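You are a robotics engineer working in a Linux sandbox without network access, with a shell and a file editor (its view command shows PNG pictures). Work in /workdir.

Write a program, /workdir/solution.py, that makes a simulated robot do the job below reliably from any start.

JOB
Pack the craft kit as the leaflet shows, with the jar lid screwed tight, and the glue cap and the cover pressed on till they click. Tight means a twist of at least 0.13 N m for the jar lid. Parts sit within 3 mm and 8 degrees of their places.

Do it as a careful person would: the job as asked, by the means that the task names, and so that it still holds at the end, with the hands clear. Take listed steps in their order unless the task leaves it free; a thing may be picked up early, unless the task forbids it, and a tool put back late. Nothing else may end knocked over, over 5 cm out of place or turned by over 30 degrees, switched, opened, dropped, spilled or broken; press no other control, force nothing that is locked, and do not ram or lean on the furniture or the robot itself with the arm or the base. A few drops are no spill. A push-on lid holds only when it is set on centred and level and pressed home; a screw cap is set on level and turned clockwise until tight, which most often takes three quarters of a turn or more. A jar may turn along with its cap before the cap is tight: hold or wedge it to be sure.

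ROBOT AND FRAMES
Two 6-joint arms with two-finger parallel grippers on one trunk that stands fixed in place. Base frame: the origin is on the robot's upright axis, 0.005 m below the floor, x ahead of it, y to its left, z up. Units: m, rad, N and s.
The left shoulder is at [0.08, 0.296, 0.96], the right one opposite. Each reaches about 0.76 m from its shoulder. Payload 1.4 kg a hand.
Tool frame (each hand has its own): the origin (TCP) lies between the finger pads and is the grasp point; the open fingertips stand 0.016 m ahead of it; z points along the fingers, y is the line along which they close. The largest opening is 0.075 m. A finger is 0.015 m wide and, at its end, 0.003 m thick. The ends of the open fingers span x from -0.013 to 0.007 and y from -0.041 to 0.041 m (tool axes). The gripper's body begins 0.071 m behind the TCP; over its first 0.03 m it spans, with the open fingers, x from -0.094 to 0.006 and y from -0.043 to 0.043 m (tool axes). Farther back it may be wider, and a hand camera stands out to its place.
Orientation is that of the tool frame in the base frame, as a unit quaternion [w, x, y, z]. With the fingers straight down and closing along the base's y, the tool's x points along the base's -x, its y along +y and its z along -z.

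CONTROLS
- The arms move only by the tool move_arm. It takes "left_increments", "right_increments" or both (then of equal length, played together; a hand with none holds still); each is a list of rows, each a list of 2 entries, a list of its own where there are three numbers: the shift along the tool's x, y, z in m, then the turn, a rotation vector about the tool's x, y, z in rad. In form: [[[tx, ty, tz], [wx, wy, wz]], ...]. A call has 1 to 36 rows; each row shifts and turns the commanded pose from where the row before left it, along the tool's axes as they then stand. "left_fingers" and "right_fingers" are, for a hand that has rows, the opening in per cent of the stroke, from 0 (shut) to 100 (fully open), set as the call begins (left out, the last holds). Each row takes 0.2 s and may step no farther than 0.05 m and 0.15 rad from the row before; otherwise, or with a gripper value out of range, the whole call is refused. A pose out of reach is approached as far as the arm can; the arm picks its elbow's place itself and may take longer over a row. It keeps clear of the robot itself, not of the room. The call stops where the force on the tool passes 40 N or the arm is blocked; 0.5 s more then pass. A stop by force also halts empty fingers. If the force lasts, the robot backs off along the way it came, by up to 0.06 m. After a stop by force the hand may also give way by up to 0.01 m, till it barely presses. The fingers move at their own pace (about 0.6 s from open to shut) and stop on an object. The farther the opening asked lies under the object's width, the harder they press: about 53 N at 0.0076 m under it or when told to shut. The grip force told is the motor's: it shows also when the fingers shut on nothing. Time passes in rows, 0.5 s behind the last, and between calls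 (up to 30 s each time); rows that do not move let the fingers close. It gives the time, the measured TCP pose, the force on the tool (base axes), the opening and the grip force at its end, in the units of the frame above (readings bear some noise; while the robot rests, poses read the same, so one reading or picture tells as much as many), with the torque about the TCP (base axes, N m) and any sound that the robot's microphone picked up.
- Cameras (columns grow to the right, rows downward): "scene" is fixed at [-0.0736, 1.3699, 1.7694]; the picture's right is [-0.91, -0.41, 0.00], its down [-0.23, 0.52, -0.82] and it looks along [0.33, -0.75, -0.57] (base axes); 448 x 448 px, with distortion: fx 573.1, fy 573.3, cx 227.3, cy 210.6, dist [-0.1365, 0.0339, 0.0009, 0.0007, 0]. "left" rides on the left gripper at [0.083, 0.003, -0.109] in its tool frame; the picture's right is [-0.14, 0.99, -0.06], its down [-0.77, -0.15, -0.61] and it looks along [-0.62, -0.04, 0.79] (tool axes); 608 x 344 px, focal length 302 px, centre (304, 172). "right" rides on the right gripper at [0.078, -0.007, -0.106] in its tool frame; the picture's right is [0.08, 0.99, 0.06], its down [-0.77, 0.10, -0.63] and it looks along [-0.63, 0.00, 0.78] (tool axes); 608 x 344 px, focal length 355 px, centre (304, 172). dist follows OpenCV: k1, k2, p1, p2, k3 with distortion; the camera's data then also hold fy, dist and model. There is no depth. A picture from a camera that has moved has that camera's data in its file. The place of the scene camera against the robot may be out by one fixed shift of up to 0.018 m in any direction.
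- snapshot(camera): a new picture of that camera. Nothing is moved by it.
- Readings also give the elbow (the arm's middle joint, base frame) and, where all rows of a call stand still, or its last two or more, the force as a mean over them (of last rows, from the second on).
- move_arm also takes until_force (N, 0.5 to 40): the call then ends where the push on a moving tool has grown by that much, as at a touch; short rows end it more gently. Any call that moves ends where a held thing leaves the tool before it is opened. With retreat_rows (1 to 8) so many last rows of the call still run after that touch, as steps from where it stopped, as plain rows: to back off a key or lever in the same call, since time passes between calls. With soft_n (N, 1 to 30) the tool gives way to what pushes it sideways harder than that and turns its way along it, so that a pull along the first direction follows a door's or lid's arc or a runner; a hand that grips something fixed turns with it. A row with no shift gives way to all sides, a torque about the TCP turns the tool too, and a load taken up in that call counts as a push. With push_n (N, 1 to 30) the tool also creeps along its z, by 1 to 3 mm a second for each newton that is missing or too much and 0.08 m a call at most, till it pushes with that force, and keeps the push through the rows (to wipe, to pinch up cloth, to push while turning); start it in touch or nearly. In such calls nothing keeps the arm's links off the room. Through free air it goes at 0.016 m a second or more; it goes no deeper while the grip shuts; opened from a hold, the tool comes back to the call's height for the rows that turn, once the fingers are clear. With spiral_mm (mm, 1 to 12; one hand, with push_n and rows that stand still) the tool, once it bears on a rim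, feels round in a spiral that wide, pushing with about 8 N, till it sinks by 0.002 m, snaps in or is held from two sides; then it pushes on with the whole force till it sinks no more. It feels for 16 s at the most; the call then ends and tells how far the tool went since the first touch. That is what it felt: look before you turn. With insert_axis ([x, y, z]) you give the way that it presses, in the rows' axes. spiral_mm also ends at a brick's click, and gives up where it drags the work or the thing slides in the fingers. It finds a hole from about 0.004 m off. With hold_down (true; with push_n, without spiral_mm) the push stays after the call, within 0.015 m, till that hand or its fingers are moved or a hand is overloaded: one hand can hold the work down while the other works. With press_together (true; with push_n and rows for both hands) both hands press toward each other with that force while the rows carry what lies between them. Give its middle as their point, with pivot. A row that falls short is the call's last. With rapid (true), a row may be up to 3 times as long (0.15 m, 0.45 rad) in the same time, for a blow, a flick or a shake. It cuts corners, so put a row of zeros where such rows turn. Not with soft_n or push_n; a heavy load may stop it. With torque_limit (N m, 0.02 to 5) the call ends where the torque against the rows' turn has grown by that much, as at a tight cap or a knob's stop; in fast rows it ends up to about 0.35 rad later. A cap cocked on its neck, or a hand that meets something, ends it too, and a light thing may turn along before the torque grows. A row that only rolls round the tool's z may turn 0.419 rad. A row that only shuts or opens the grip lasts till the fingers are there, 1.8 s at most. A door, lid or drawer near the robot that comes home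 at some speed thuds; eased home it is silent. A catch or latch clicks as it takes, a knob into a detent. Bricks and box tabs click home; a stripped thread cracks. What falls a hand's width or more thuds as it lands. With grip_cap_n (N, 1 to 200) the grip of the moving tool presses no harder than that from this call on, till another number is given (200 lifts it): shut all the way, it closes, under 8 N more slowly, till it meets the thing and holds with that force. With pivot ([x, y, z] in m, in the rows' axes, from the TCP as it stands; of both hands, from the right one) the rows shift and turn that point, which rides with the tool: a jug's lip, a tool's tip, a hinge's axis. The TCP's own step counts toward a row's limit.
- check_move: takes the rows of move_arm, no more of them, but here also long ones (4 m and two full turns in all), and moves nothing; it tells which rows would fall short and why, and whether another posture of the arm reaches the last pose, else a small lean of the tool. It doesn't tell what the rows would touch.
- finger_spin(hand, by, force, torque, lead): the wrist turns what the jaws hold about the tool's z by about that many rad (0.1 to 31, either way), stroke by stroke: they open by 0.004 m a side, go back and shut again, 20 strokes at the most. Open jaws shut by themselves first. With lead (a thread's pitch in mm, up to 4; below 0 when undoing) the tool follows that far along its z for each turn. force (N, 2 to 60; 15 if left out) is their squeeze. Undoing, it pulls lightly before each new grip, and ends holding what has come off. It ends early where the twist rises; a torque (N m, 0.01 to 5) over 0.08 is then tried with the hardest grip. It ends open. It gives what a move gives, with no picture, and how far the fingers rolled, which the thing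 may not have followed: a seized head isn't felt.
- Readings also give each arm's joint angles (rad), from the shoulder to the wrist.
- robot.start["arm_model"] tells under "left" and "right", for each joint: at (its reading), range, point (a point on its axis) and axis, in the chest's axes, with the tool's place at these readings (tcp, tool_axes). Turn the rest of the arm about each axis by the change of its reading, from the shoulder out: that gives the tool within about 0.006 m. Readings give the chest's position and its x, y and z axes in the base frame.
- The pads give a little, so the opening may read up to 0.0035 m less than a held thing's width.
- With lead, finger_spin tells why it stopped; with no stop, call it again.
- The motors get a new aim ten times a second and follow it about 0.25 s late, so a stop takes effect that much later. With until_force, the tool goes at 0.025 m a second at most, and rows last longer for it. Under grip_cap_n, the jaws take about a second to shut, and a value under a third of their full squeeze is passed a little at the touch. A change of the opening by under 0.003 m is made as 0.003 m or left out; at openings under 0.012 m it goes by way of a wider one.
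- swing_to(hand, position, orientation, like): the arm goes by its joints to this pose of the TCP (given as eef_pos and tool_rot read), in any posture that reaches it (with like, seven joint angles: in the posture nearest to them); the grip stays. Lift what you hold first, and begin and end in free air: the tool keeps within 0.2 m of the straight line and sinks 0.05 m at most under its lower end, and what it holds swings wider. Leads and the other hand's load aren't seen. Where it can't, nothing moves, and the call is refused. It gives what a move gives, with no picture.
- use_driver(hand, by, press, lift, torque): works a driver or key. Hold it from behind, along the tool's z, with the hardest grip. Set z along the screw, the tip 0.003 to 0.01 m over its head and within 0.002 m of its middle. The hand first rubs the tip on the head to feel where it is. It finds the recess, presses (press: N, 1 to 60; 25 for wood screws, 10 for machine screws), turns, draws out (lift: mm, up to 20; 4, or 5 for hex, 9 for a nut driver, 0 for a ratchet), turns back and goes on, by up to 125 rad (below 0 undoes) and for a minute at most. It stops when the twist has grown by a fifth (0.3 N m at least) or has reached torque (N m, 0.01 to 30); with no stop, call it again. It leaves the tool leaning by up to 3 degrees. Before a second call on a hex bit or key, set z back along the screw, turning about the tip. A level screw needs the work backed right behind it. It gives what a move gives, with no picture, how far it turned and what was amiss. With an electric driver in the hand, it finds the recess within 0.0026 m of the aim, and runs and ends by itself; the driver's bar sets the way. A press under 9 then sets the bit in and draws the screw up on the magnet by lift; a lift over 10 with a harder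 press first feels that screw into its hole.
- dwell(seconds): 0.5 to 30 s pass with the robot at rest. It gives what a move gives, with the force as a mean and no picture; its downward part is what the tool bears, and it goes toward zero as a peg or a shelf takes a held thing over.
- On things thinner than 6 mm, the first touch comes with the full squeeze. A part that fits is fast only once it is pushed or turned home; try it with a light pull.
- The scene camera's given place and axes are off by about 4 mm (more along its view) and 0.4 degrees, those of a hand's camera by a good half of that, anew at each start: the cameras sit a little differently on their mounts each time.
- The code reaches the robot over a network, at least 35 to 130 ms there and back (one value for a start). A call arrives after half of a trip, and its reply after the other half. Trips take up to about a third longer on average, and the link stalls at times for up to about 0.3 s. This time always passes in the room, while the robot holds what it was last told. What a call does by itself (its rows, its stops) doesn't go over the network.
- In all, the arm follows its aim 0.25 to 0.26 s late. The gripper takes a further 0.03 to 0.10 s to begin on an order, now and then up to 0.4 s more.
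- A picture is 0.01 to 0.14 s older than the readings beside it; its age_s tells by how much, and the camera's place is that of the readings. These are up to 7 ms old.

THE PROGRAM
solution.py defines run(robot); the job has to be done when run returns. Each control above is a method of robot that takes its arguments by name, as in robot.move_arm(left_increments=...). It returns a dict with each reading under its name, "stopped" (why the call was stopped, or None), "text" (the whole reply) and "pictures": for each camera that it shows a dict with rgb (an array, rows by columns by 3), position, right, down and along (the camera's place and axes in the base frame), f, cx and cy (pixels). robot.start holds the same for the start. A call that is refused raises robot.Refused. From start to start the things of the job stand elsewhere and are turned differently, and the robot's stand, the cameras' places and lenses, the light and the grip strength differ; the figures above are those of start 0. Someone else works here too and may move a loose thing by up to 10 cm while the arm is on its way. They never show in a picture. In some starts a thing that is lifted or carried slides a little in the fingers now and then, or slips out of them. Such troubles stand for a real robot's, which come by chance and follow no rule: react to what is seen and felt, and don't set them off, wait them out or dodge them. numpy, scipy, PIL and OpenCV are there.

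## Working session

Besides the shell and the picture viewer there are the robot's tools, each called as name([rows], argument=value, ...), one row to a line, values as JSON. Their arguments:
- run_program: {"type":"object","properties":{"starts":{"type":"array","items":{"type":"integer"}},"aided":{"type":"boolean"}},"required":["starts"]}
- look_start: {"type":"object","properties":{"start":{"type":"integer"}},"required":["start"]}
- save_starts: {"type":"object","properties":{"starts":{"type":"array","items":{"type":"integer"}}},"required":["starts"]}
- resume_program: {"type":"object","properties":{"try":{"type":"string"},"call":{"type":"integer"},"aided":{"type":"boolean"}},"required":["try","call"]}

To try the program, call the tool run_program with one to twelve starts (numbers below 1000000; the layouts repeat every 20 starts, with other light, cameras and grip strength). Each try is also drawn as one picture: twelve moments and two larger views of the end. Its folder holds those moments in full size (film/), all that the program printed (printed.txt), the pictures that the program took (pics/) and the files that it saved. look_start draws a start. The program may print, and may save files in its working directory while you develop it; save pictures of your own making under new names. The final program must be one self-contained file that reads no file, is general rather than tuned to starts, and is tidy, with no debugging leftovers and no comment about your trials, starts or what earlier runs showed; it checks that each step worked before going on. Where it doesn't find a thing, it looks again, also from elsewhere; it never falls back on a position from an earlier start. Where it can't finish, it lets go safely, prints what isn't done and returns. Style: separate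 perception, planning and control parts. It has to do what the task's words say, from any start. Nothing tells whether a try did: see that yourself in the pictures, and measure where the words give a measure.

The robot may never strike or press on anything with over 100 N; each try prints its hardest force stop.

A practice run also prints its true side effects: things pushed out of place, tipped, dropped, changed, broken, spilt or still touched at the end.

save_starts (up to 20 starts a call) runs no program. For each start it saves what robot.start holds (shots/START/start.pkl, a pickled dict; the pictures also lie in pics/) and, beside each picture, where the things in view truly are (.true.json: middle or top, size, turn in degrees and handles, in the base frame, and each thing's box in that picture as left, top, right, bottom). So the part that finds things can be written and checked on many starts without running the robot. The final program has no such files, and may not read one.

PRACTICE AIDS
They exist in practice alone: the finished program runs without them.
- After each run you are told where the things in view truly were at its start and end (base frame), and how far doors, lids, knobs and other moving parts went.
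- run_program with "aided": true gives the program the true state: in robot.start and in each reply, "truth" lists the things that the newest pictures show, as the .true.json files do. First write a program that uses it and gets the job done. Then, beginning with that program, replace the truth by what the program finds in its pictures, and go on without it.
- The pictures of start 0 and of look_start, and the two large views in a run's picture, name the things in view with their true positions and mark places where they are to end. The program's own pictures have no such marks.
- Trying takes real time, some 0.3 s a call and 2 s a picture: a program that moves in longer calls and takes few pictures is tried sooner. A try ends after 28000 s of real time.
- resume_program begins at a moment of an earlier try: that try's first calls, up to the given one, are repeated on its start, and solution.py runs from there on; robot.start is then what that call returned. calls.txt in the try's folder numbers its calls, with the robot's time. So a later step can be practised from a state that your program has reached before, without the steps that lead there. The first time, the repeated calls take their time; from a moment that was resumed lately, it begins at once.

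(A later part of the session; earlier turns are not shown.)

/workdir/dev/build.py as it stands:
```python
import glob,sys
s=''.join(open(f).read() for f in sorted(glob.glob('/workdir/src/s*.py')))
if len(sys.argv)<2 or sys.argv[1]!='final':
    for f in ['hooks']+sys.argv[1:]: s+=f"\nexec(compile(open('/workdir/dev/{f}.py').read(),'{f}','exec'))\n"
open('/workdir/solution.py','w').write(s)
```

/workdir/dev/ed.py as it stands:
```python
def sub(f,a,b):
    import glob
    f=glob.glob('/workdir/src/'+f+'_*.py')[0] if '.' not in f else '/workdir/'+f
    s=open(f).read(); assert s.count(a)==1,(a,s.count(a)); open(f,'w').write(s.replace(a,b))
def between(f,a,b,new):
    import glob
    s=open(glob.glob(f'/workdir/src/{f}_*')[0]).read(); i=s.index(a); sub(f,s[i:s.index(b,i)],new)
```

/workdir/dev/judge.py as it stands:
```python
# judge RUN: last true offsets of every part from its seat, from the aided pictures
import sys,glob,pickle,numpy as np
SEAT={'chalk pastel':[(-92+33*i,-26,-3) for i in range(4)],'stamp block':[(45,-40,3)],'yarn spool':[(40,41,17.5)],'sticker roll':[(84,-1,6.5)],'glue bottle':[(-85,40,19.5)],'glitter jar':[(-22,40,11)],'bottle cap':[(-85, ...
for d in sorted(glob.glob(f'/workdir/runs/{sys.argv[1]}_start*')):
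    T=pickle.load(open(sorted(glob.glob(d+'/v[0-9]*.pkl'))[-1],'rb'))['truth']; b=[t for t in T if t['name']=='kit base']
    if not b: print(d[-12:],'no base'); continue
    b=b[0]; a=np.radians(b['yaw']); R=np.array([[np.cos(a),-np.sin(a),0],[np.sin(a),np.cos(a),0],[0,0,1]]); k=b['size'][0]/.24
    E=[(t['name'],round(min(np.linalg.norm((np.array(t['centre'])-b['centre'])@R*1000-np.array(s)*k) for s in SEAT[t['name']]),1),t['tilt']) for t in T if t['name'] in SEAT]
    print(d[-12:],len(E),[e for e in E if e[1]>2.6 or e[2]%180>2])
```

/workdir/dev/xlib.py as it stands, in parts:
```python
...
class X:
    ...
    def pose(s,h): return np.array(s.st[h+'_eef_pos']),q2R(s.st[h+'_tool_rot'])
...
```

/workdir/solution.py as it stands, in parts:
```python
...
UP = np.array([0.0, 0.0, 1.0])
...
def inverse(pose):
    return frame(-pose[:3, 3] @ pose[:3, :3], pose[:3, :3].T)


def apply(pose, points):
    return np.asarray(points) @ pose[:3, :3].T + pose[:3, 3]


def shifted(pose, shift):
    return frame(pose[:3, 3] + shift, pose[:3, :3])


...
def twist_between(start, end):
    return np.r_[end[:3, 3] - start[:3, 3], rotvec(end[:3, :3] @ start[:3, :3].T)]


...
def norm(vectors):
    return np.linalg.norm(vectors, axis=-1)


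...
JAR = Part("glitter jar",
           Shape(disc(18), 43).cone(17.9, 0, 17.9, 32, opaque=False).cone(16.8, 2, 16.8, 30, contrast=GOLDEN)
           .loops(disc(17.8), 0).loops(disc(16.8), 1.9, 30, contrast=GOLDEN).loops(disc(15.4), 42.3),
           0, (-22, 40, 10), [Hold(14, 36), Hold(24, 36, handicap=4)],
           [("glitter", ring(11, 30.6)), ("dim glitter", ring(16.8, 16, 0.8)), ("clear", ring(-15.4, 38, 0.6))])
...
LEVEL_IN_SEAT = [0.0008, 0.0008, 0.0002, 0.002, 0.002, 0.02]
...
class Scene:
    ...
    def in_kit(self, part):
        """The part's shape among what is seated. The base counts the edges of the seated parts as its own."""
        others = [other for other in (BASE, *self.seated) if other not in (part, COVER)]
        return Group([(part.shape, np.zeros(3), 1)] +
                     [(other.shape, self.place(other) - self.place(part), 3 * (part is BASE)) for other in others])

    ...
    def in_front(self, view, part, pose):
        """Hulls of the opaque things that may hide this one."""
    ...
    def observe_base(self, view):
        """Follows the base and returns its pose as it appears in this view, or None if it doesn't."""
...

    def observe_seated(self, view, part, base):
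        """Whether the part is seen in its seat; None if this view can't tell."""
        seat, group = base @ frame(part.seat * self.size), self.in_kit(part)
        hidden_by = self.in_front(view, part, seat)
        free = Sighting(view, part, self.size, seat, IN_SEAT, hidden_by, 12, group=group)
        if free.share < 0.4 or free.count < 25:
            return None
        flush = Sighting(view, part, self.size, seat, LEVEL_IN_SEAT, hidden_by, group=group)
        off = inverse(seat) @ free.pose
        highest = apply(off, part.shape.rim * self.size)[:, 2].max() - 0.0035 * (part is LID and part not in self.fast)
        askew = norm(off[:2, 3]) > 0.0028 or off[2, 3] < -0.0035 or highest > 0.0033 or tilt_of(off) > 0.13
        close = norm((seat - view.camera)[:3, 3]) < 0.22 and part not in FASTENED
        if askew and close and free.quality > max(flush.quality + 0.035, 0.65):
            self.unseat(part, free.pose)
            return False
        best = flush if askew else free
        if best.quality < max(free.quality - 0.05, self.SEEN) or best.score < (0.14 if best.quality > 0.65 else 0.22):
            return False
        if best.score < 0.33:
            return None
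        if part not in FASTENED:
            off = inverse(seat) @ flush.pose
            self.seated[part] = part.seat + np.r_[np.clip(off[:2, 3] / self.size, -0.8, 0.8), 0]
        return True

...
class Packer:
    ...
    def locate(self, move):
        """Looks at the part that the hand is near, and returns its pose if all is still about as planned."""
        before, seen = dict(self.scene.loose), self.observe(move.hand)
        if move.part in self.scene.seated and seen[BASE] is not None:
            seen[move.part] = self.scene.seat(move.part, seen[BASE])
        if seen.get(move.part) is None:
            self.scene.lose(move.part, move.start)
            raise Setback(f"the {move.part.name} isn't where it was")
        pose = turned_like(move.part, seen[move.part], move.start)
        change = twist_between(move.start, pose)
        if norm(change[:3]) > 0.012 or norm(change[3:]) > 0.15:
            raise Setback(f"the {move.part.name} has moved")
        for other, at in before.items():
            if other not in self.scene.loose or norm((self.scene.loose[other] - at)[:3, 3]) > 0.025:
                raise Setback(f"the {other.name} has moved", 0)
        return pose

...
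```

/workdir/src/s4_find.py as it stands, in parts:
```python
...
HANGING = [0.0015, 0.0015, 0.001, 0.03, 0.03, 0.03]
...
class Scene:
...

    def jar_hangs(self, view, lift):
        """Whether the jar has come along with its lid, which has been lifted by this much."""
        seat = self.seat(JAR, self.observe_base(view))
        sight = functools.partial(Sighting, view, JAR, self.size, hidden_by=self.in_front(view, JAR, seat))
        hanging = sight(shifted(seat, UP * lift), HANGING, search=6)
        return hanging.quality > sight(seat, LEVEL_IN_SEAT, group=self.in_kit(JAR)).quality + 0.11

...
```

run_program(starts=[421,422,423,424,425,426], aided=true)

```text
start 421: the program ran to its end; ended at 1106 s after 750 calls; force stops 0; side effects: none; picture: runs/083_start421/film.png
truly, at the start (base frame, m): kit base middle [0.67, 0.087, 0.75], turned 104.0 degrees; chalk pastel middle [0.457, 0.024, 0.737], turned -156.0 degrees; chalk pastel middle [0.414, -0.068, 0.737], turned -64.0 degrees; chalk pastel middle [0.431, 0.273, 0.737], turned 19.0 degrees; chalk pastel middle [0.641, 0.495, 0.737], turned 26.0 degrees; glue bottle middle [0.595, 0.357, 0.759], turned -99.0 degrees; glitter jar middle [0.58, 0.266, 0.751], turned 36.0 degrees; yarn spool middle [0.401, 0.384, 0.75], turned -160.0 degrees; sticker roll middle [0.504, 0.316, 0.74], turned 36.0 degrees; stamp block middle [0.457, 0.208, 0.743], turned 38.0 degrees; bottle cap middle [0.442, 0.106, 0.74], turned -85.0 degrees; jar lid middle [0.383, -0.127, 0.736], turned -29.0 degrees; kit cover middle [0.582, -0.214, 0.778], turned 106.0 degrees; venus ball middle [0.447, 0.707, 0.756], turned -97.0 degrees; neptune ball middle [0.412, 0.796, 0.758], turned -117.0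 degrees; saturn ball middle [0.507, 0.713, 0.76], turned -86.0 degrees
truly, at the end (base frame, m): kit base middle [0.426, 0.017, 0.75], turned 83.0 degrees; chalk pastel middle [0.44, -0.072, 0.747], turned 83.0 degrees; chalk pastel middle [0.444, -0.041, 0.747], turned -97.0 degrees; chalk pastel middle [0.447, -0.01, 0.747], turned 83.0 degrees; chalk pastel middle [0.451, 0.021, 0.747], turned 83.0 degrees; glue bottle middle [0.379, -0.058, 0.768], turned -142.0 degrees; glitter jar middle [0.386, 0.0, 0.76], turned -75.0 degrees; yarn spool middle [0.392, 0.059, 0.766], turned 144.0 degrees; sticker roll middle [0.436, 0.095, 0.756], turned 10.0 degrees; stamp block middle [0.468, 0.054, 0.753], turned -7.0 degrees; bottle cap middle [0.379, -0.058, 0.792], turned -113.0 degrees; jar lid middle [0.386, 0.0, 0.778], turned -34.0 degrees; kit cover middle [0.426, 0.017, 0.783], turned -97.0 degrees
the base has moved
the pink chalk has moved
the pink chalk has moved
the pink chalk has moved
the pink chalk has moved
the pink chalk has moved
stopped in row 6 (right hand): the held thing left the tool; the commanded pose is now the measured one

start 422: the program ran to its end; ended at 968 s after 622 calls; force stops 0; side effects: none; picture: runs/083_start422/film.png
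truly, at the start (base frame, m): kit base middle [0.583, -0.236, 0.753], turned -96.0 degrees; chalk pastel middle [0.593, 0.182, 0.741], turned 132.0 degrees; chalk pastel middle [0.376, -0.089, 0.741], turned 176.0 degrees; chalk pastel middle [0.589, 0.271, 0.741], turned -14.0 degrees; chalk pastel middle [0.503, -0.015, 0.741], turned -39.0 degrees; glue bottle middle [0.431, -0.175, 0.762], turned -92.0 degrees; glitter jar middle [0.491, 0.155, 0.754], turned 180.0 degrees; yarn spool middle [0.392, -0.269, 0.754], turned 132.0 degrees; sticker roll middle [0.714, -0.361, 0.743], turned -72.0 degrees; stamp block middle [0.472, 0.047, 0.746], turned 129.0 degrees; bottle cap middle [0.68, -0.081, 0.743], turned 85.0 degrees; jar lid middle [0.415, -0.388, 0.739], turned 176.0 degrees; kit cover middle [0.477, -0.506, 0.782], turned -12.0 degrees
truly, at the end (base frame, m): kit base middle [0.442, -0.274, 0.753], turned -96.0 degrees; chalk pastel middle [0.426, -0.185, 0.75], turned 84.0 degrees; chalk pastel middle [0.423, -0.217, 0.75], turned 84.0 degrees; chalk pastel middle [0.419, -0.248, 0.75], turned -96.0 degrees; chalk pastel middle [0.417, -0.278, 0.75], turned -96.0 degrees; glue bottle middle [0.488, -0.198, 0.772], turned -102.0 degrees; glitter jar middle [0.482, -0.258, 0.764], turned 106.0 degrees; yarn spool middle [0.476, -0.317, 0.77], turned 125.0 degrees; sticker roll middle [0.433, -0.354, 0.759], turned -161.0 degrees; stamp block middle [0.4, -0.313, 0.756], turned 84.0 degrees; bottle cap middle [0.488, -0.198, 0.796], turned 81.0 degrees; jar lid middle [0.482, -0.258, 0.782], turned 27.0 degrees; kit cover middle [0.442, -0.274, 0.787], turned 84.0 degrees; venus ball middle [0.533, 0.451, 0.759], turned -104.0 degrees
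the stamp has moved

start 423: the program ran to its end; ended at 961 s after 606 calls; force stops 0; side effects: none; picture: runs/083_start423/film.png
truly, at the start (base frame, m): kit base middle [0.554, -0.046, 0.751], turned -105.0 degrees; chalk pastel middle [0.543, 0.186, 0.738], turned -51.0 degrees; chalk pastel middle [0.772, 0.233, 0.738], turned 174.0 degrees; chalk pastel middle [0.36, 0.039, 0.738], turned 139.0 degrees; chalk pastel middle [0.415, -0.063, 0.738], turned 1.0 degrees; glue bottle middle [0.466, 0.218, 0.76], turned 70.0 degrees; glitter jar middle [0.389, 0.314, 0.752], turned -26.0 degrees; yarn spool middle [0.455, 0.042, 0.751], turned -99.0 degrees; sticker roll middle [0.384, 0.173, 0.741], turned -115.0 degrees; stamp block middle [0.602, 0.125, 0.744], turned -82.0 degrees; bottle cap middle [0.413, -0.215, 0.741], turned 177.0 degrees; jar lid middle [0.572, 0.293, 0.736], turned 102.0 degrees; kit cover middle [0.548, -0.411, 0.779], turned -13.0 degrees; venus ball middle [0.492, 0.563, 0.757], turned -109.0 degrees; neptune ball middle [0.468, 0.659, 0.759], turned -66.0 degrees; saturn ball middle [0.553, 0.554, 0.761], turned -93.0 degrees
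truly, at the end (base frame, m): kit base middle [0.374, 0.018, 0.751], turned -94.0 degrees; chalk pastel middle [0.356, 0.106, 0.748], turned -94.0 degrees; chalk pastel middle [0.354, 0.075, 0.748], turned -94.0 degrees; chalk pastel middle [0.351, 0.043, 0.748], turned -94.0 degrees; chalk pastel middle [0.349, 0.012, 0.748], turned -94.0 degrees; glue bottle middle [0.417, 0.095, 0.769], turned 45.0 degrees; glitter jar middle [0.412, 0.036, 0.761], turned -41.0 degrees; yarn spool middle [0.41, -0.022, 0.767], turned -116.0 degrees; sticker roll middle [0.367, -0.061, 0.757], turned -179.0 degrees; stamp block middle [0.334, -0.023, 0.753], turned 176.0 degrees; bottle cap middle [0.417, 0.095, 0.793], turned -159.0 degrees; jar lid middle [0.412, 0.036, 0.779], turned 31.0 degrees; kit cover middle [0.374, 0.018, 0.784], turned 86.0 degrees

start 424: the program ran to its end; ended at 794 s after 496 calls; force stops 0; side effects: none; picture: runs/083_start424/film.png
truly, at the start (base frame, m): kit base middle [0.612, 0.111, 0.765], turned 10.0 degrees; chalk pastel middle [0.658, 0.359, 0.753], turned -168.0 degrees; chalk pastel middle [0.521, 0.261, 0.753], turned 99.0 degrees; chalk pastel middle [0.431, 0.079, 0.753], turned -91.0 degrees; chalk pastel middle [0.395, 0.152, 0.753], turned 123.0 degrees; glue bottle middle [0.597, 0.229, 0.774], turned -161.0 degrees; glitter jar middle [0.436, 0.26, 0.766], turned -138.0 degrees; yarn spool middle [0.56, -0.446, 0.766], turned -168.0 degrees; sticker roll middle [0.414, -0.141, 0.755], turned 144.0 degrees; stamp block middle [0.465, 0.362, 0.759], turned -171.0 degrees; bottle cap middle [0.446, 0.181, 0.755], turned -48.0 degrees; jar lid middle [0.512, -0.159, 0.751], turned 85.0 degrees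; kit cover middle [0.631, -0.258, 0.794], turned -62.0 degrees; venus ball middle [0.456, 0.593, 0.771], turned -99.0 degrees; saturn ball middle [0.537, 0.561, 0.775], turned -88.0 degrees
truly, at the end (base frame, m): kit base middle [0.456, 0.049, 0.765], turned 10.0 degrees; chalk pastel middle [0.376, 0.008, 0.763], turned -170.0 degrees; chalk pastel middle [0.406, 0.014, 0.763], turned 10.0 degrees; chalk pastel middle [0.437, 0.02, 0.763], turned -170.0 degrees; chalk pastel middle [0.467, 0.026, 0.763], turned 11.0 degrees; glue bottle middle [0.371, 0.071, 0.784], turned 170.0 degrees; glitter jar middle [0.429, 0.082, 0.776], turned 98.0 degrees; yarn spool middle [0.487, 0.093, 0.782], turned -120.0 degrees; sticker roll middle [0.534, 0.062, 0.772], turned -150.0 degrees; stamp block middle [0.505, 0.02, 0.768], turned -170.0 degrees; bottle cap middle [0.371, 0.071, 0.808], turned -66.0 degrees; jar lid middle [0.429, 0.082, 0.794], turned -1.0 degrees; kit cover middle [0.456, 0.049, 0.799], turned 11.0 degrees
the grey chalk has moved

start 425: the program ran to its end; ended at 834 s after 533 calls; force stops 0; side effects: none; picture: runs/083_start425/film.png
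truly, at the start (base frame, m): kit base middle [0.503, -0.012, 0.752], turned -167.0 degrees; chalk pastel middle [0.327, 0.002, 0.74], turned 116.0 degrees; chalk pastel middle [0.429, -0.195, 0.74], turned -124.0 degrees; chalk pastel middle [0.343, 0.072, 0.74], turned -122.0 degrees; chalk pastel middle [0.299, 0.201, 0.74], turned 121.0 degrees; glue bottle middle [0.387, 0.364, 0.761], turned 113.0 degrees; glitter jar middle [0.646, -0.129, 0.753], turned 131.0 degrees; yarn spool middle [0.627, 0.141, 0.752], turned 134.0 degrees; sticker roll middle [0.532, 0.373, 0.742], turned -45.0 degrees; stamp block middle [0.422, 0.101, 0.745], turned 132.0 degrees; bottle cap middle [0.531, -0.225, 0.742], turned -46.0 degrees; jar lid middle [0.497, -0.134, 0.738], turned -4.0 degrees; kit cover middle [0.602, -0.323, 0.781], turned -137.0 degrees
truly, at the end (base frame, m): kit base middle [0.402, -0.035, 0.752], turned -169.0 degrees; chalk pastel middle [0.483, 0.006, 0.749], turned 11.0 degrees; chalk pastel middle [0.452, 0.0, 0.749], turned 11.0 degrees; chalk pastel middle [0.421, -0.006, 0.749], turned -169.0 degrees; chalk pastel middle [0.391, -0.013, 0.749], turned 11.0 degrees; glue bottle middle [0.489, -0.057, 0.771], turned 60.0 degrees; glitter jar middle [0.43, -0.068, 0.763], turned 146.0 degrees; yarn spool middle [0.373, -0.08, 0.769], turned 79.0 degrees; sticker roll middle [0.324, -0.049, 0.758], turned -128.0 degrees; stamp block middle [0.353, -0.007, 0.755], turned -169.0 degrees; bottle cap middle [0.489, -0.057, 0.795], turned -37.0 degrees; jar lid middle [0.43, -0.068, 0.781], turned 175.0 degrees; kit cover middle [0.402, -0.035, 0.786], turned -168.0 degrees
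the glue cap isn't where it was

start 426: the program ran to its end; ended at 790 s after 522 calls; force stops 0; side effects: none; picture: runs/083_start426/film.png
truly, at the start (base frame, m): kit base middle [0.497, 0.026, 0.767], turned -136.0 degrees; chalk pastel middle [0.522, 0.196, 0.755], turned 6.0 degrees; chalk pastel middle [0.388, 0.413, 0.755], turned -123.0 degrees; chalk pastel middle [0.361, 0.239, 0.755], turned 172.0 degrees; chalk pastel middle [0.287, -0.067, 0.755], turned -83.0 degrees; glue bottle middle [0.362, -0.269, 0.776], turned 129.0 degrees; glitter jar middle [0.347, 0.14, 0.768], turned -109.0 degrees; yarn spool middle [0.608, 0.163, 0.768], turned 56.0 degrees; sticker roll middle [0.406, -0.213, 0.757], turned -19.0 degrees; stamp block middle [0.591, 0.311, 0.761], turned -56.0 degrees; bottle cap middle [0.46, 0.188, 0.757], turned -178.0 degrees; jar lid middle [0.267, 0.385, 0.753], turned 83.0 degrees; kit cover middle [0.564, -0.295, 0.795], turned 141.0 degrees; leaflet middle [0.747, 0.161, 0.88], turned -86.0 degrees
truly, at the end (base frame, m): kit base middle [0.374, -0.036, 0.767], turned -124.0 degrees; chalk pastel middle [0.402, 0.047, 0.764], turned 56.0 degrees; chalk pastel middle [0.385, 0.022, 0.764], turned -124.0 degrees; chalk pastel middle [0.367, -0.004, 0.764], turned -124.0 degrees; chalk pastel middle [0.35, -0.029, 0.764], turned -124.0 degrees; glue bottle middle [0.449, 0.007, 0.785], turned 159.0 degrees; glitter jar middle [0.416, -0.041, 0.777], turned 166.0 degrees; yarn spool middle [0.384, -0.088, 0.783], turned -1.0 degrees; sticker roll middle [0.328, -0.1, 0.773], turned -13.0 degrees; stamp block middle [0.319, -0.051, 0.77], turned -124.0 degrees; bottle cap middle [0.449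, 0.007, 0.809], turned 157.0 degrees; jar lid middle [0.416, -0.041, 0.795], turned -133.0 degrees; kit cover middle [0.374, -0.036, 0.8], turned -124.0 degrees
the sticker roll isn't where it was
```

```bash
cd /workdir && cp dev/final_079.py solution.py; python dev/judge.py 083; for d in runs/083_*; do echo $d; awk '/^MOVE/{on=($0~/jar lid seat/)} on' $d/log.txt | grep "gaugeS\|gauge sink\|CAUGHT\|after\|SETB\|DOUBT\|CRASH\|fit .* glitter" | cut -c1-120; cat $d/printed.txt; done
```

```text
083_start421 12 []
083_start422 12 []
083_start423 12 []
083_start424 12 []
083_start425 12 []
083_start426 12 []
runs/083_start421
 gaugeS [ 1.7  2.9  6.4 -0.1 -0.2  0. ] TRUE [ 4.3 -1.6] z[ 6.4 19.4] tilt3 yaw-14.0
 gauge sink False
    fit 182 glitter jar q0.36 c0.51 sh0.58 n141 [-0.6 -0.3  0.1  0.7  0.3  0. ]
    fit 182 glitter jar q0.52 c0.97 sh0.76 n184 [-0.2 -0.6 -0.   0.  -0.  -0. ]
 gauge CAUGHT False TRUE [-0.1  0.9] z[ 0.5 40.5] tilt0 yaw-117.0
 gaugeS [ 0.4  0.1  6.3  0.   0.1 -0. ] TRUE [ 1.2 -1. ] z[ 6.4 19.4] tilt3 yaw-14.0
 gauge sink False
    fit 187 glitter jar q0.51 c0.33 sh0.39 n100 [ 1.7  1.1  1.1 -0.7  0.8 -0. ]
    fit 187 glitter jar q0.58 c0.96 sh0.73 n176 [-0.3 -1.  -0.   0.  -0.  -0. ]
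 gauge CAUGHT False TRUE [ 0.1 -0.1] z[ 0.5 40.5] tilt0 yaw-116.0
 gaugeS [ 1.   0.1  3.6 -0.4  0.3  0. ] TRUE [ 1.3 -1.9] z[ 3.4 16.4] tilt3 yaw-14.0
 gauge sink True
 gauge jar after TRUE [-0.9 -0.2] z[ 0.5 40.5] tilt0 yaw-115.0
the base has moved
the pink chalk has moved
the pink chalk has moved
the pink chalk has moved
the pink chalk has moved
the pink chalk has moved
stopped in row 6 (right hand): the held thing left the tool; the commanded pose is now the measured one
runs/083_start422
 gaugeS [-2.5 -0.1  7.1  0.2 -0.1  0. ] TRUE [ 0.1 -2.2] z[ 7.1 18.1] tilt0 yaw271.0
 gauge sink False
    fit 169 glitter jar q0.45 c0.34 sh0.38 n96 [-0.4 -0.2  0.6 -0.   0.2 -0. ]
    fit 169 glitter jar q0.47 c0.98 sh0.67 n163 [-0.1 -0.1  0.   0.  -0.   0. ]
 gauge CAUGHT False TRUE [-0.1 -0.2] z[-0.5 40.5] tilt0 yaw223.0
 gaugeS [ 0.4 -0.3  4.2  0.1 -0.3  0. ] TRUE [-0.2  0.8] z[ 4.1 15.1] tilt0 yaw271.0
 gauge sink True
    fit 173 glitter jar q0.73 c0.34 sh0.39 n101 [-0.1 -0.6  0.3 -0.6  0.2 -0. ]
    fit 173 glitter jar q0.35 c0.98 sh0.71 n171 [-1.4 -0.4 -0.1  0.  -0.   0. ]
 gauge CAUGHT True TRUE [0.8 0.9] z[20.5 61.5] tilt0 yaw223.0
 gauge jar after TRUE [ 0.9 -0.1] z[-0.5 40.5] tilt0 yaw223.0
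the stamp has moved
runs/083_start423
 gaugeS [-2.4  1.   7.9 -0.1 -0.4 -0. ] TRUE [-0. -2.] z[ 6.3 18.3] tilt3 yaw230.0
 gauge sink False
    fit 152 glitter jar q0.49 c0.36 sh0.51 n131 [-0.8  0.4 -0.9 -0.1 -0.1  0. ]
    fit 152 glitter jar q0.55 c0.98 sh0.70 n162 [ 0.2 -0.3  0.  -0.  -0.  -0. ]
 gauge CAUGHT False TRUE [0.9 0. ] z[ 0.5 40.5] tilt0 yaw88.0
 gaugeS [-2.4  1.8  5.  -0.1 -0.2 -0. ] TRUE [-1.6 -2.5] z[ 3.3 15.3] tilt2 yaw231.0
 gauge sink True
    fit 158 glitter jar q0.77 c0.35 sh0.39 n102 [ 0.8 -0.2  0.3  0.  -0.3 -0. ]
    fit 158 glitter jar q0.43 c0.91 sh0.71 n165 [-0.7  0.6 -0.   0.   0.   0. ]
 gauge CAUGHT True TRUE [ 0.2 -0.4] z[21.5 64.5] tilt3 yaw90.0
 gauge jar after TRUE [0.2 0.6] z[ 0.5 41.5] tilt0 yaw90.0
runs/083_start424
 gaugeS [-1.1 -0.3  4.4 -0.2  0.   0. ] TRUE [-0.9  0.5] z[ 3.4 15.4] tilt2 yaw137.0
 gauge sink True
    fit 132 glitter jar q0.65 c0.19 sh0.51 n127 [ 0.1 -0.4 -1.2 -0.6 -1.7  0. ]
    fit 132 glitter jar q0.41 c0.37 sh0.70 n156 [ 0.6 -0.3 -0.   0.  -0.  -0. ]
 gauge CAUGHT True TRUE [0.1 0.3] z[19.5 61.5] tilt2 yaw137.0
 gauge jar after TRUE [ 0.6 -0.3] z[-0.5 40.5] tilt0 yaw136.0
the grey chalk has moved
runs/083_start425
 gaugeS [-1.8  0.6  7.6  0.1 -0.1  0. ] TRUE [ 1.5 -0.4] z[ 7.9 18.9] tilt0 yaw162.0
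 gauge sink False
    fit 135 glitter jar q0.50 c0.04 sh0.57 n143 [-4.5 -1.9 -0.4 -1.9  1.2 -0. ]
    fit 135 glitter jar q0.59 c0.90 sh0.67 n149 [-0.4 -0.  -0.  -0.1  0.  -0. ]
 gauge CAUGHT False TRUE [0.8 0.7] z[ 0.4 41.4] tilt0 yaw14.0
 gaugeS [-0.2 -0.4  4.8  0.3  0.1  0. ] TRUE [0.8 0.7] z[ 3.9 15.9] tilt1 yaw164.0
 gauge sink True
    fit 140 glitter jar q0.75 c0.08 sh0.38 n97 [ 1.8  1.2 -0.  -0.  -0.4 -0. ]
    fit 140 glitter jar q0.47 c0.20 sh0.68 n151 [-0.6  0.3  0.   0.   0.   0. ]
 gauge CAUGHT True TRUE [-1.4  0.2] z[19.4 61.4] tilt1 yaw13.0
 gauge jar after TRUE [-0.2  1. ] z[ 0.4 41.4] tilt0 yaw13.0
the glue cap isn't where it was
runs/083_start426
 gaugeS [ 2.1 -2.6  8.3  0.3 -0.1 -0. ] TRUE [0.8 2.7] z[ 7.2 17.2] tilt0 yaw148.0
 gauge sink False
    fit 130 glitter jar q0.45 c0.35 sh0.57 n141 [ 0.6  0.6 -0.5 -1.4  1.3 -0. ]
    fit 130 glitter jar q0.55 c0.96 sh0.72 n160 [ 0.6  0.9  0.   0.  -0.  -0. ]
 gauge CAUGHT False TRUE [-1.1  0.2] z[-0.3 39.7] tilt0 yaw-6.0
 gaugeS [ 0.2 -0.6  7.8  0.1 -0.1 -0. ] TRUE [-0.3  0.7] z[ 7.2 18.2] tilt0 yaw148.0
 gauge sink False
    fit 135 glitter jar q0.45 c0.35 sh0.56 n138 [ 0.4  0.7 -0.7 -1.1  1.8 -0. ]
    fit 135 glitter jar q0.55 c0.97 sh0.72 n159 [ 0.7  0.9 -0.   0.  -0.  -0. ]
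 gauge CAUGHT False TRUE [-1.1  0.2] z[-0.3 39.7] tilt0 yaw-7.0
 gaugeS [-1.  -0.4  8.1  1.9 -1.9  0. ] TRUE [ 2.2 -1.2] z[ 6.2 18.2] tilt2 yaw148.0
 gauge sink False
    fit 141 glitter jar q0.48 c0.35 sh0.55 n134 [ 0.1  0.1 -0.5 -1.9  1.6 -0. ]
    fit 141 glitter jar q0.55 c0.97 sh0.71 n157 [ 0.7  0.9 -0.   0.  -0.  -0. ]
 gauge CAUGHT False TRUE [-0.6 -0.7] z[-0.3 39.7] tilt0 yaw-6.0
 gaugeS [ 1.3  2.5  6.1 -0.2  0.1 -0. ] TRUE [-1.4 -1.2] z[ 3.2 15.2] tilt2 yaw148.0
 gauge sink True
 gauge jar after TRUE [ 0.  -1.5] z[-0.3 39.7] tilt0 yaw-6.0
the sticker roll isn't where it was
```

```bash
cd /workdir && W=150 dev/summ 083_start421 2>/dev/null | head -50; grep -n "MOVE\|SETB\|fit .* pink\|FIND" runs/083_start421/log.txt | cut -c1-150 | head -90
```

```text
== 083_start421_start* moves  gauges  sunk 
40: FIND {'orange chalk': [448.0, 34.0], 'yellow chalk': [403.0, -61.0], 'grey chalk': [419.0, 288.0], 'pink chalk': [625.0, 512.0], 'stamp': [442.0, 
41:MOVE @39 orange chalk relay right lean7 w15 cost1.3 [448.3  33.9] [ 425. -175.] cpu50
80:MOVE @57 yellow chalk relay left lean0 w15 cost1.5 [409.7 -57.3] [475. 425.] cpu52
122:MOVE @75 glue cap relay left lean0 w17 cost1.0 [436.  112.6] [375. 225.] cpu54
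166:MOVE @94 base slide left lean27 w22.6 cost0.1 [659.8  99.9] [419.8  39.9] cpu55
175:SETBACK the base has moved
178:MOVE @100 base slide left lean49 w22.6 cost0.6 [667.8  98.9] [427.8  38.9] cpu57
201:MOVE @110 base slide left lean0 w22.6 cost0.0 [438.9  41.9] [418.9  21.9] cpu59
227:MOVE @122 orange chalk seat right lean7 w15 cost0.1 [ 422.9 -182.7] [435.8 -66.1] cpu61
294:MOVE @149 yellow chalk seat left lean14 w15 cost0.1 [475.1 424.2] [441.7 -31.7] cpu63
299:    fit 56 pink chalk q0.80 c0.53 sh0.61 n132 [-11.2  -3.1  -3.9   0.    0.   -0.2]
306:    fit 57 pink chalk q0.86 c0.45 sh0.72 n154 [ 6.8  2.6 -1.1  0.1  0.  -0.4]
364:MOVE @177 grey chalk seat left lean7 w15 cost0.1 [418.1 280.9] [444.6  -1. ] cpu65
483:MOVE @222 pink chalk seat left lean27 w66 cost1.9 [621.1 511.7] [447.6  29.6] cpu69
486:    fit 80 pink chalk q0.74 c0.96 sh1.00 n215 [ 7.4  0.1 -1.4  0.1 -0.1  0. ]
491:    fit 81 pink chalk q0.75 c0.96 sh1.00 n215 [ 6.3  0.2  2.8 -0.   0.1  0.3]
492:SETBACK the pink chalk has moved
495:MOVE @230 pink chalk relay left lean34 w66 cost2.8 [634.8 511.9] [475. 425.] cpu70
498:    fit 82 pink chalk q0.72 c0.96 sh1.00 n214 [-9.2 -0.8 -2.8 -0.1  0.1 -0.2]
502:    fit 83 pink chalk q0.77 c0.95 sh1.00 n214 [-2.7  2.4 -3.3 -0.   0.2 -0.3]
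503:SETBACK the pink chalk has moved
506:MOVE @237 pink chalk seat left lean27 w66 cost3.2 [622.9 513.6] [447.6  29.6] cpu71
509:    fit 84 pink chalk q0.73 c0.95 sh1.00 n214 [ 6.5 -0.  -0.7  0.1 -0.2  0.5]
514:    fit 85 pink chalk q0.76 c0.96 sh1.00 n214 [ 5.8 -3.3  2.8 -0.   0.2 -0.4]
515:SETBACK the pink chalk has moved
518:MOVE @245 pink chalk relay left lean40 w66 cost4.0 [635.1 510.2] [475. 425.] cpu74
521:    fit 86 pink chalk q0.73 c0.86 sh1.00 n212 [-12.4   0.8  -3.4   0.1   0.1  -1. ]
522:SETBACK the pink chalk has moved
525:MOVE @249 pink chalk seat left lean27 w66 cost4.3 [622.7 511. ] [447.6  29.6] cpu76
528:    fit 87 pink chalk q0.75 c0.95 sh1.00 n215 [ 7.6  2.1 -0.4  0.1 -0.2  1.3]
531:    fit 88 pink chalk q0.77 c0.96 sh1.00 n215 [ 4.3  0.3  2.4 -0.1  0.2  0. ]
532:SETBACK the pink chalk has moved
535:MOVE @255 pink chalk relay left lean34 w66 cost5.2 [634.6 513.5] [475. 425.] cpu78
538:    fit 89 pink chalk q0.73 c0.96 sh1.00 n214 [-9.8 -2.1 -2.8 -0.1  0.1  0.1]
544:    fit 90 pink chalk q0.76 c0.90 sh1.00 n212 [-1.2  0.2 -2.4 -0.1  0.2 -0.6]
549:    fit 91 pink chalk q0.78 c0.69 sh0.80 n168 [ 1.3  0.5  3.2 -0.1  0.1 -0. ]
550:    fit 91 pink chalk q0.78 c0.69 sh0.80 n168 [ 0.1  0.  -0.1 -0.1  0.1 -0. ]
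551:    fit 91 pink chalk q0.79 c0.69 sh0.80 n168 [-0.  -0.   0.  -0.   0.1 -0. ]
554:    fit 92 pink chalk q0.81 c0.79 sh0.80 n168 [-1.  -0.5  0.3 -0.   0.1 -0. ]
555:    fit 92 pink chalk q0.80 c0.79 sh0.80 n168 [-1.6 -0.8  0.5 -0.5  0.9 -0. ]
559:    fit 93 pink chalk q0.77 c0.67 sh0.80 n168 [-0.1 -0.1  0.  -0.   0.1 -0. ]
560:    fit 93 pink chalk q0.78 c0.67 sh0.80 n167 [-0.5 -0.2  0.1 -0.4  0.8 -0. ]
574:    fit 94 pink chalk q0.80 c0.83 sh1.00 n213 [ 8.8  2.5  1.3  0.1 -0.   0.8]
608: FIND {}
609:MOVE @311 pink chalk seat left lean0 w15 cost0.1 [483.8 427.5] [448.   31.9] cpu90
615:    fit 111 pink chalk q0.75 c0.94 sh1.00 n236 [-4.  -0.1 -2.5  0.   0.1  0.5]
621:    fit 112 pink chalk q0.78 c0.94 sh1.00 n238 [ 0.7 -0.9 -0.8  0.1 -0.1 -0. ]
626:    fit 113 pink chalk q0.79 c0.73 sh0.45 n107 [ 0.7 -1.4 -1.2 -0.  -0.   0. ]
627:    fit 113 pink chalk q0.79 c0.73 sh0.45 n107 [ 0. -0. -0. -0. -0.  0.]
628:    fit 113 pink chalk q0.79 c0.73 sh0.45 n107 [ 0. -0. -0. -0. -0.  0.]
633:    fit 114 pink chalk q0.79 c0.59 sh0.45 n108 [-0.8  1.4 -0.1  0.   0.   0. ]
634:    fit 114 pink chalk q0.78 c0.59 sh0.45 n108 [-0.  0.  0.  0.  0.  0.]
635:    fit 114 pink chalk q0.78 c0.59 sh0.45 n108 [-0.  0.  0.  0.  0.  0.]
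638:    fit 115 pink chalk q0.74 c0.67 sh0.45 n108 [-0.1 -0.1 -0.1 -0.  -0.  -0. ]
639:    fit 115 pink chalk q0.74 c0.67 sh0.45 n108 [-0.  -0.1 -0.1 -0.  -0.  -0. ]
644:    fit 116 pink chalk q0.79 c0.15 sh0.45 n108 [ 0.2  0.2 -0.3  0.   0.   0. ]
645:    fit 116 pink chalk q0.80 c0.15 sh0.45 n108 [-0.   0.2 -0.   0.   0.4  0. ]
654:    fit 117 pink chalk q0.82 c0.14 sh0.45 n108 [-0.1  0.   0.1  0.   0.   0. ]
655:    fit 117 pink chalk q0.83 c0.14 sh0.45 n108 [-0.3  0.   0.4  0.   0.4  0. ]
664:    fit 118 pink chalk q0.81 c0.17 sh0.45 n108 [-0.1  0.   0.1  0.   0.   0. ]
665:    fit 118 pink chalk q0.81 c0.16 sh0.45 n108 [-0.3  0.1  0.3  0.   0.4  0. ]
674:    fit 119 pink chalk q0.84 c0.18 sh0.45 n108 [-0.1 -0.   0.1  0.   0.1  0. ]
675:    fit 119 pink chalk q0.85 c0.17 sh0.45 n108 [-0.4  0.   0.4  0.1  0.5 -0. ]
681:    fit 120 pink chalk q0.82 c0.18 sh0.42 n94 [ 0.3 -0.  -0.3  0.   0.1  0. ]
682:    fit 120 pink chalk q0.82 c0.18 sh0.41 n93 [-0.5  0.1  0.6  0.1  1.  -0. ]
689:    fit 121 pink chalk q0.84 c0.96 sh1.00 n224 [ 0.1  0.5  0.1  1.6  0.1 -0.3]
690:    fit 121 pink chalk q0.81 c0.96 sh1.00 n229 [ 0.2  0.2  0.   0.1  0.  -0.3]
693:MOVE @348 stamp seat left lean0 w30 cost0.1 [445.2 214.3] [466.2  66.1] cpu93
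765:MOVE @377 spool seat left lean0 w34 cost0.0 [381.5 393.4] [385.8  69.1] cpu95
828:MOVE @400 sticker roll seat left lean0 w42 cost0.0 [487.2 329.5] [430.8 106.6] cpu97
895:MOVE @429 glue bottle seat left lean14 w26 cost0.1 [579.3 369.9] [375.2 -49.4] cpu99
948:MOVE @451 glitter jar seat left lean7 w36 cost0.1 [571.6 281.1] [382.6   9.2] cpu101
1066:MOVE @471 glue cap seat left lean7 w17 cost0.0 [372.7 229. ] [377.  -51.1] cpu105
1132:MOVE @500 jar lid seat right lean0 w37 cost0.1 [ 378.7 -121.7] [383.2   8.2] cpu108
1279:MOVE @546 jar lid screw right lean0 w37 cost-2.0 [384.1  11.6] [384.1  11.6] cpu114
1304:MOVE @563 jar lid screw right lean0 w37 cost-2.0 [382.6  11. ] [382.6  11. ] cpu115
1329:MOVE @580 jar lid screw right lean0 w37 cost-2.0 [381.9  10.8] [381.9  10.8] cpu116
1354:MOVE @597 jar lid screw right lean0 w37 cost-2.0 [381.4  10.5] [381.4  10.5] cpu117
1389:MOVE @622 jar lid screw right lean0 w37 cost-2.0 [381.2  10.5] [381.2  10.5] cpu119
1455:    fit 208 pink chalk q0.82 c0.88 sh1.00 n186 [-0.  -0.6  1.4 -3.2  0.  -0.1]
1456:    fit 208 pink chalk q0.79 c0.88 sh1.00 n231 [-0.1  0.4  0.1 -0.  -0.   0. ]
1483:MOVE @664 cover seat right lean14 w70 cost1.1 [ 578.  -205.7] [420.6  27.4] cpu121
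1530:SETBACK stopped in row 6 (right hand): the held thing left the tool; the commanded pose is now the measured one
1539: FIND {'cover': [524.0, -146.0]}
1540:MOVE @685 cover relay right lean21 w70 cost2.0 [ 523.9 -146.3] [ 550. -200.] cpu125
1585:    fit 222 pink chalk q0.84 c0.89 sh1.00 n223 [-0.3  0.1  0.3 -3.   0.9  0.2]
1586:    fit 222 pink chalk q0.80 c0.89 sh1.00 n224 [-0.1  0.6  0.  -0.   0.   0.1]
1613:MOVE @708 cover seat right lean14 w16 cost0.2 [ 550.7 -200.4] [419.4  26. ] cpu128
```

```bash
cd /workdir/dev && cat > e_.py <<'E'
from ed import *
sub('s6','''        change = twist_between(move.start, pose)
        if norm(change[:3]) > 0.012 or norm(change[3:]) > 0.15:
''','''        shift, turn = (pose - before.get(move.part, move.start))[:3, 3], twist_between(move.start, pose)[3:]
        if norm(shift) > 0.012 or norm(turn) > 0.15:
''')
between('s4','    def jar_hangs(self, view, lift):','    def observe_seated(','''    def _note_play(self, part, base, pose):
        """Notes where, within the play of its seat, the part stands."""
        off = apply(inverse(base), pose[:3, 3]) / self.size - part.seat
        self.seated[part] = part.seat + np.r_[np.clip(off[:2], -0.8, 0.8), 0]

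    def jar_hangs(self, view, lift):
        """Whether the jar has come along with its lid, which has been lifted by this much."""
        base = self.observe_base(view)
        seat = self.seat(JAR, base)
        sight = functools.partial(Sighting, view, JAR, self.size, hidden_by=self.in_front(view, JAR, seat))
        flush = sight(seat, LEVEL_IN_SEAT, group=self.in_kit(JAR))
        hangs = sight(shifted(seat, UP * lift), HANGING, search=6).quality > flush.quality + 0.11
        if not hangs and base is not None and flush.quality > self.SEEN:
            self._note_play(JAR, base, flush.pose)
        return hangs

''')
sub('s4','''            off = inverse(seat) @ flush.pose
            self.seated[part] = part.seat + np.r_[np.clip(off[:2, 3] / self.size, -0.8, 0.8), 0]
''','''            self._note_play(part, base, flush.pose)
''')
E
python e_.py; cd ..; python dev/build.py final; cp solution.py dev/final_084.py; diff dev/final_079.py solution.py; awk 'length>120' solution.py; grep -n "open(\|pickle\|exec(\|truth" solution.py; python -m pyflakes solution.py 2>&1 | head; sed -n 1,60p dev/fuzz.py
```

```text
793a794
> HANGING = [0.0015, 0.0015, 0.001, 0.03, 0.03, 0.03]
1121a1123,1138
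>     def _note_play(self, part, base, pose):
>         """Notes where, within the play of its seat, the part stands."""
>         off = apply(inverse(base), pose[:3, 3]) / self.size - part.seat
>         self.seated[part] = part.seat + np.r_[np.clip(off[:2], -0.8, 0.8), 0]
> 
>     def jar_hangs(self, view, lift):
>         """Whether the jar has come along with its lid, which has been lifted by this much."""
>         base = self.observe_base(view)
>         seat = self.seat(JAR, base)
>         sight = functools.partial(Sighting, view, JAR, self.size, hidden_by=self.in_front(view, JAR, seat))
>         flush = sight(seat, LEVEL_IN_SEAT, group=self.in_kit(JAR))
>         hangs = sight(shifted(seat, UP * lift), HANGING, search=6).quality > flush.quality + 0.11
>         if not hangs and base is not None and flush.quality > self.SEEN:
>             self._note_play(JAR, base, flush.pose)
>         return hangs
> 
1143,1144c1160
<             off = inverse(seat) @ flush.pose
<             self.seated[part] = part.seat + np.r_[np.clip(off[:2, 3] / self.size, -0.8, 0.8), 0]
---
>             self._note_play(part, base, flush.pose)
1974,1975c1990,1991
<         change = twist_between(move.start, pose)
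<         if norm(change[:3]) > 0.012 or norm(change[3:]) > 0.15:
---
>         shift, turn = (pose - before.get(move.part, move.start))[:3, 3], twist_between(move.start, pose)[3:]
>         if norm(shift) > 0.012 or norm(turn) > 0.15:
2179a2196,2197
>             if part is LID and self.has_caught(hand):
>                 return
2181a2200,2209
> 
>     def has_caught(self, hand):
>         """Lifts a lid that seems to have missed. If the jar comes along, both go back the way they came."""
>         arms, down = self.arms, self.arms.tool(hand)
>         arms.lift(hand, 0.023, pace=0.006, rest=2)
>         if not self.scene.jar_hangs(arms.look(hand), (arms.tool(hand) - down)[2, 3]):
>             return False
>         arms.reach(hand, shifted(down, UP * 0.009), 0.0008, pace=0.005, until_force=GUARD_FORCE)
>         arms.straight(hand, down, pace=0.003, rest=2)
>         return True
python3.13: No module named pyflakes
# logic fuzz: kinematic robot, made-up perception, many troubles; reports exceptions other than Setback
import glob,sys,pickle,time,traceback,os,builtins
os.environ['OMP_NUM_THREADS']='1'; os.environ['OPENBLAS_NUM_THREADS']='1'
for f in sorted(glob.glob('/workdir/src/s*.py')): exec(compile(open(f).read(),f,'exec'))
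cv2.setNumThreads(0)
COV=set(); mon=sys.monitoring; mon.use_tool_id(1,'c')
def _line_cb(code,line):
    if '/src/' in code.co_filename: COV.add((code.co_filename,line))
    return mon.DISABLE
mon.register_callback(1,mon.events.LINE,_line_cb); mon.set_events(1,mon.events.LINE)
L=pickle.load(open('/workdir/dev/layouts.pkl','rb')); S=pickle.load(open('/workdir/shots/1000/start.pkl','rb'))
TN={'stamp block':STAMP,'yarn spool':SPOOL,'sticker roll':ROLL,'glue bottle':BOTTLE,'glitter jar':JAR,'bottle cap':CAP,'jar lid':LID,'kit cover':COVER,'kit base':BASE}
ALL=[s for p in PARTS+[BASE] for s in p.stances]
DEAD_BAND[:]=0
class W: pass
def chance(p): return W.rng.random()<p*W.trouble
def where(part):
    st,pose=W.things[part]
    if W.held and W.held[0] is part: return st,W.P.arms.tool(W.held[1])@W.held[2]
    if pose is None: return st,where(BASE)[1]@frame(part.seat*W.size)
    return st,pose
def scatter(part,xy,radius,topple):
    for k in range(200):
        p=upright(*(xy+W.rng.uniform(-1,1,2)*(radius+k*.001)),W.z,W.rng.uniform(-3.14,3.14)) if part not in (BASE,COVER) else shifted(level(where(part)[1]),np.r_[W.rng.uniform(-1,1,2)*radius,W.z-where(part)[1][2,3]])
        rim=apply(p,np.vstack([part.shape.rim*f for f in (1.05,.8,.6,.4,.2)])*W.size)+UP*.003
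        pr=[(where(o)[1],np.multiply(where(o)[0].shape.outline,W.size),.03) for o in W.things if o is not part and W.things[o][1] is not None]
        if p[0,3]>.16 and Space.clearance(rim,0.,pr)>.002: break
    else: p=upright(*where(part)[1][:2,3],W.z,yaw_of(where(part)[1]))
    W.things[part]=(part.stances[W.rng.integers(len(part.stances))] if topple else W.things[part][0],p)
class Robot:
    class Refused(Exception): pass
    def __init__(s): s.start=dict(S); s.r=dict(S)
    def snapshot(s,camera):
        p=S['pictures'][camera]; T=tool_reading(s.r,camera)@inverse(tool_reading(S,camera))
        return {'pictures':{camera:dict(p,position=apply(T,p['position']),**{k:T[:3,:3]@p[k] for k in('right','down','along')})}}
    def move_arm(s,**k):
        h='left' if 'left_increments' in k else 'right'; rows=k[h+'_increments']; W.calls+=1
        assert 1<=len(rows)<=36 and np.isfinite(rows).all()
        if max(norm(np.array(rows)[:,0]))>.05 or max(norm(np.array(rows)[:,1]))>.15: W.log.append('LONGROW'); raise s.Refused('row too long')
        if chance(.001): raise s.Refused('no')
        T=tool_reading(s.r,h); stop=None; text=''; m=W.move
        if chance(.004): stop='force'; rows=rows[:len(rows)//2]
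        if 'torque_limit' in k and (W.P.screwed>W.tight): stop='torque grew'; rows=rows[:1]
        for t,w in rows: T=T@frame(t,rot(w))
        T=forward(h,limited(backward(h,T)))[0]; v=rotvec(T) if np.trace(T[:3,:3])>-.9 else cv2.Rodrigues(T[:3,:3])[0].ravel()
        s.r=dict(s.r); s.r[h+'_eef_pos']=T[:3,3]; s.r[h+'_tool_rot']=np.r_[np.cos(norm(v)/2),unit(v)*np.sin(norm(v)/2)]
        f=k.get(h+'_fingers'); mine=W.held and W.held[1]==h
        if f is not None:
            o=f/100*.075
            if mine and o>s.r[h+'_opening']:
                part=W.held[0]; st,pose=where(part); W.held=None; seat=where(BASE)[1]@frame(part.seat*W.size)
                if part is BASE: W.things[part]=(st,upright(*pose[:2,3],W.z,yaw_of(pose)))
                elif norm((seat-pose)[:2,3])<.005 and st is part and (part in (CAP,COVER) or not chance(.04)): W.things[part]=(st,None if part in (CAP,COVER) or not chance(.03) else nudged(seat,np.r_[0,0,.006,.1,.1,0]))
                elif pose[2,3]>W.z+.05 or W.P.scene.on_base(pose) or chance(.03): W.log.append('DROP '+part.name); W.things[part]=(st,pose); scatter(part,pose[:2,3],.05,True)
                elif st.righted and tilt_of(pose)>.78: W.things[part]=(st.righted,upright(*apply(pose,UP*st.shape.height*W.size/2)[:2],W.z,yaw_of(pose@st.righted.shape.laid_over(W.size))))
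                else: W.things[part]=(st,upright(*pose[:2,3],W.z,yaw_of(pose)))
                s.r[h+'_opening']=o
            elif not mine:
                s.r[h+'_opening']=o
                if 'grip_cap_n' in k and m and m.hold:
```

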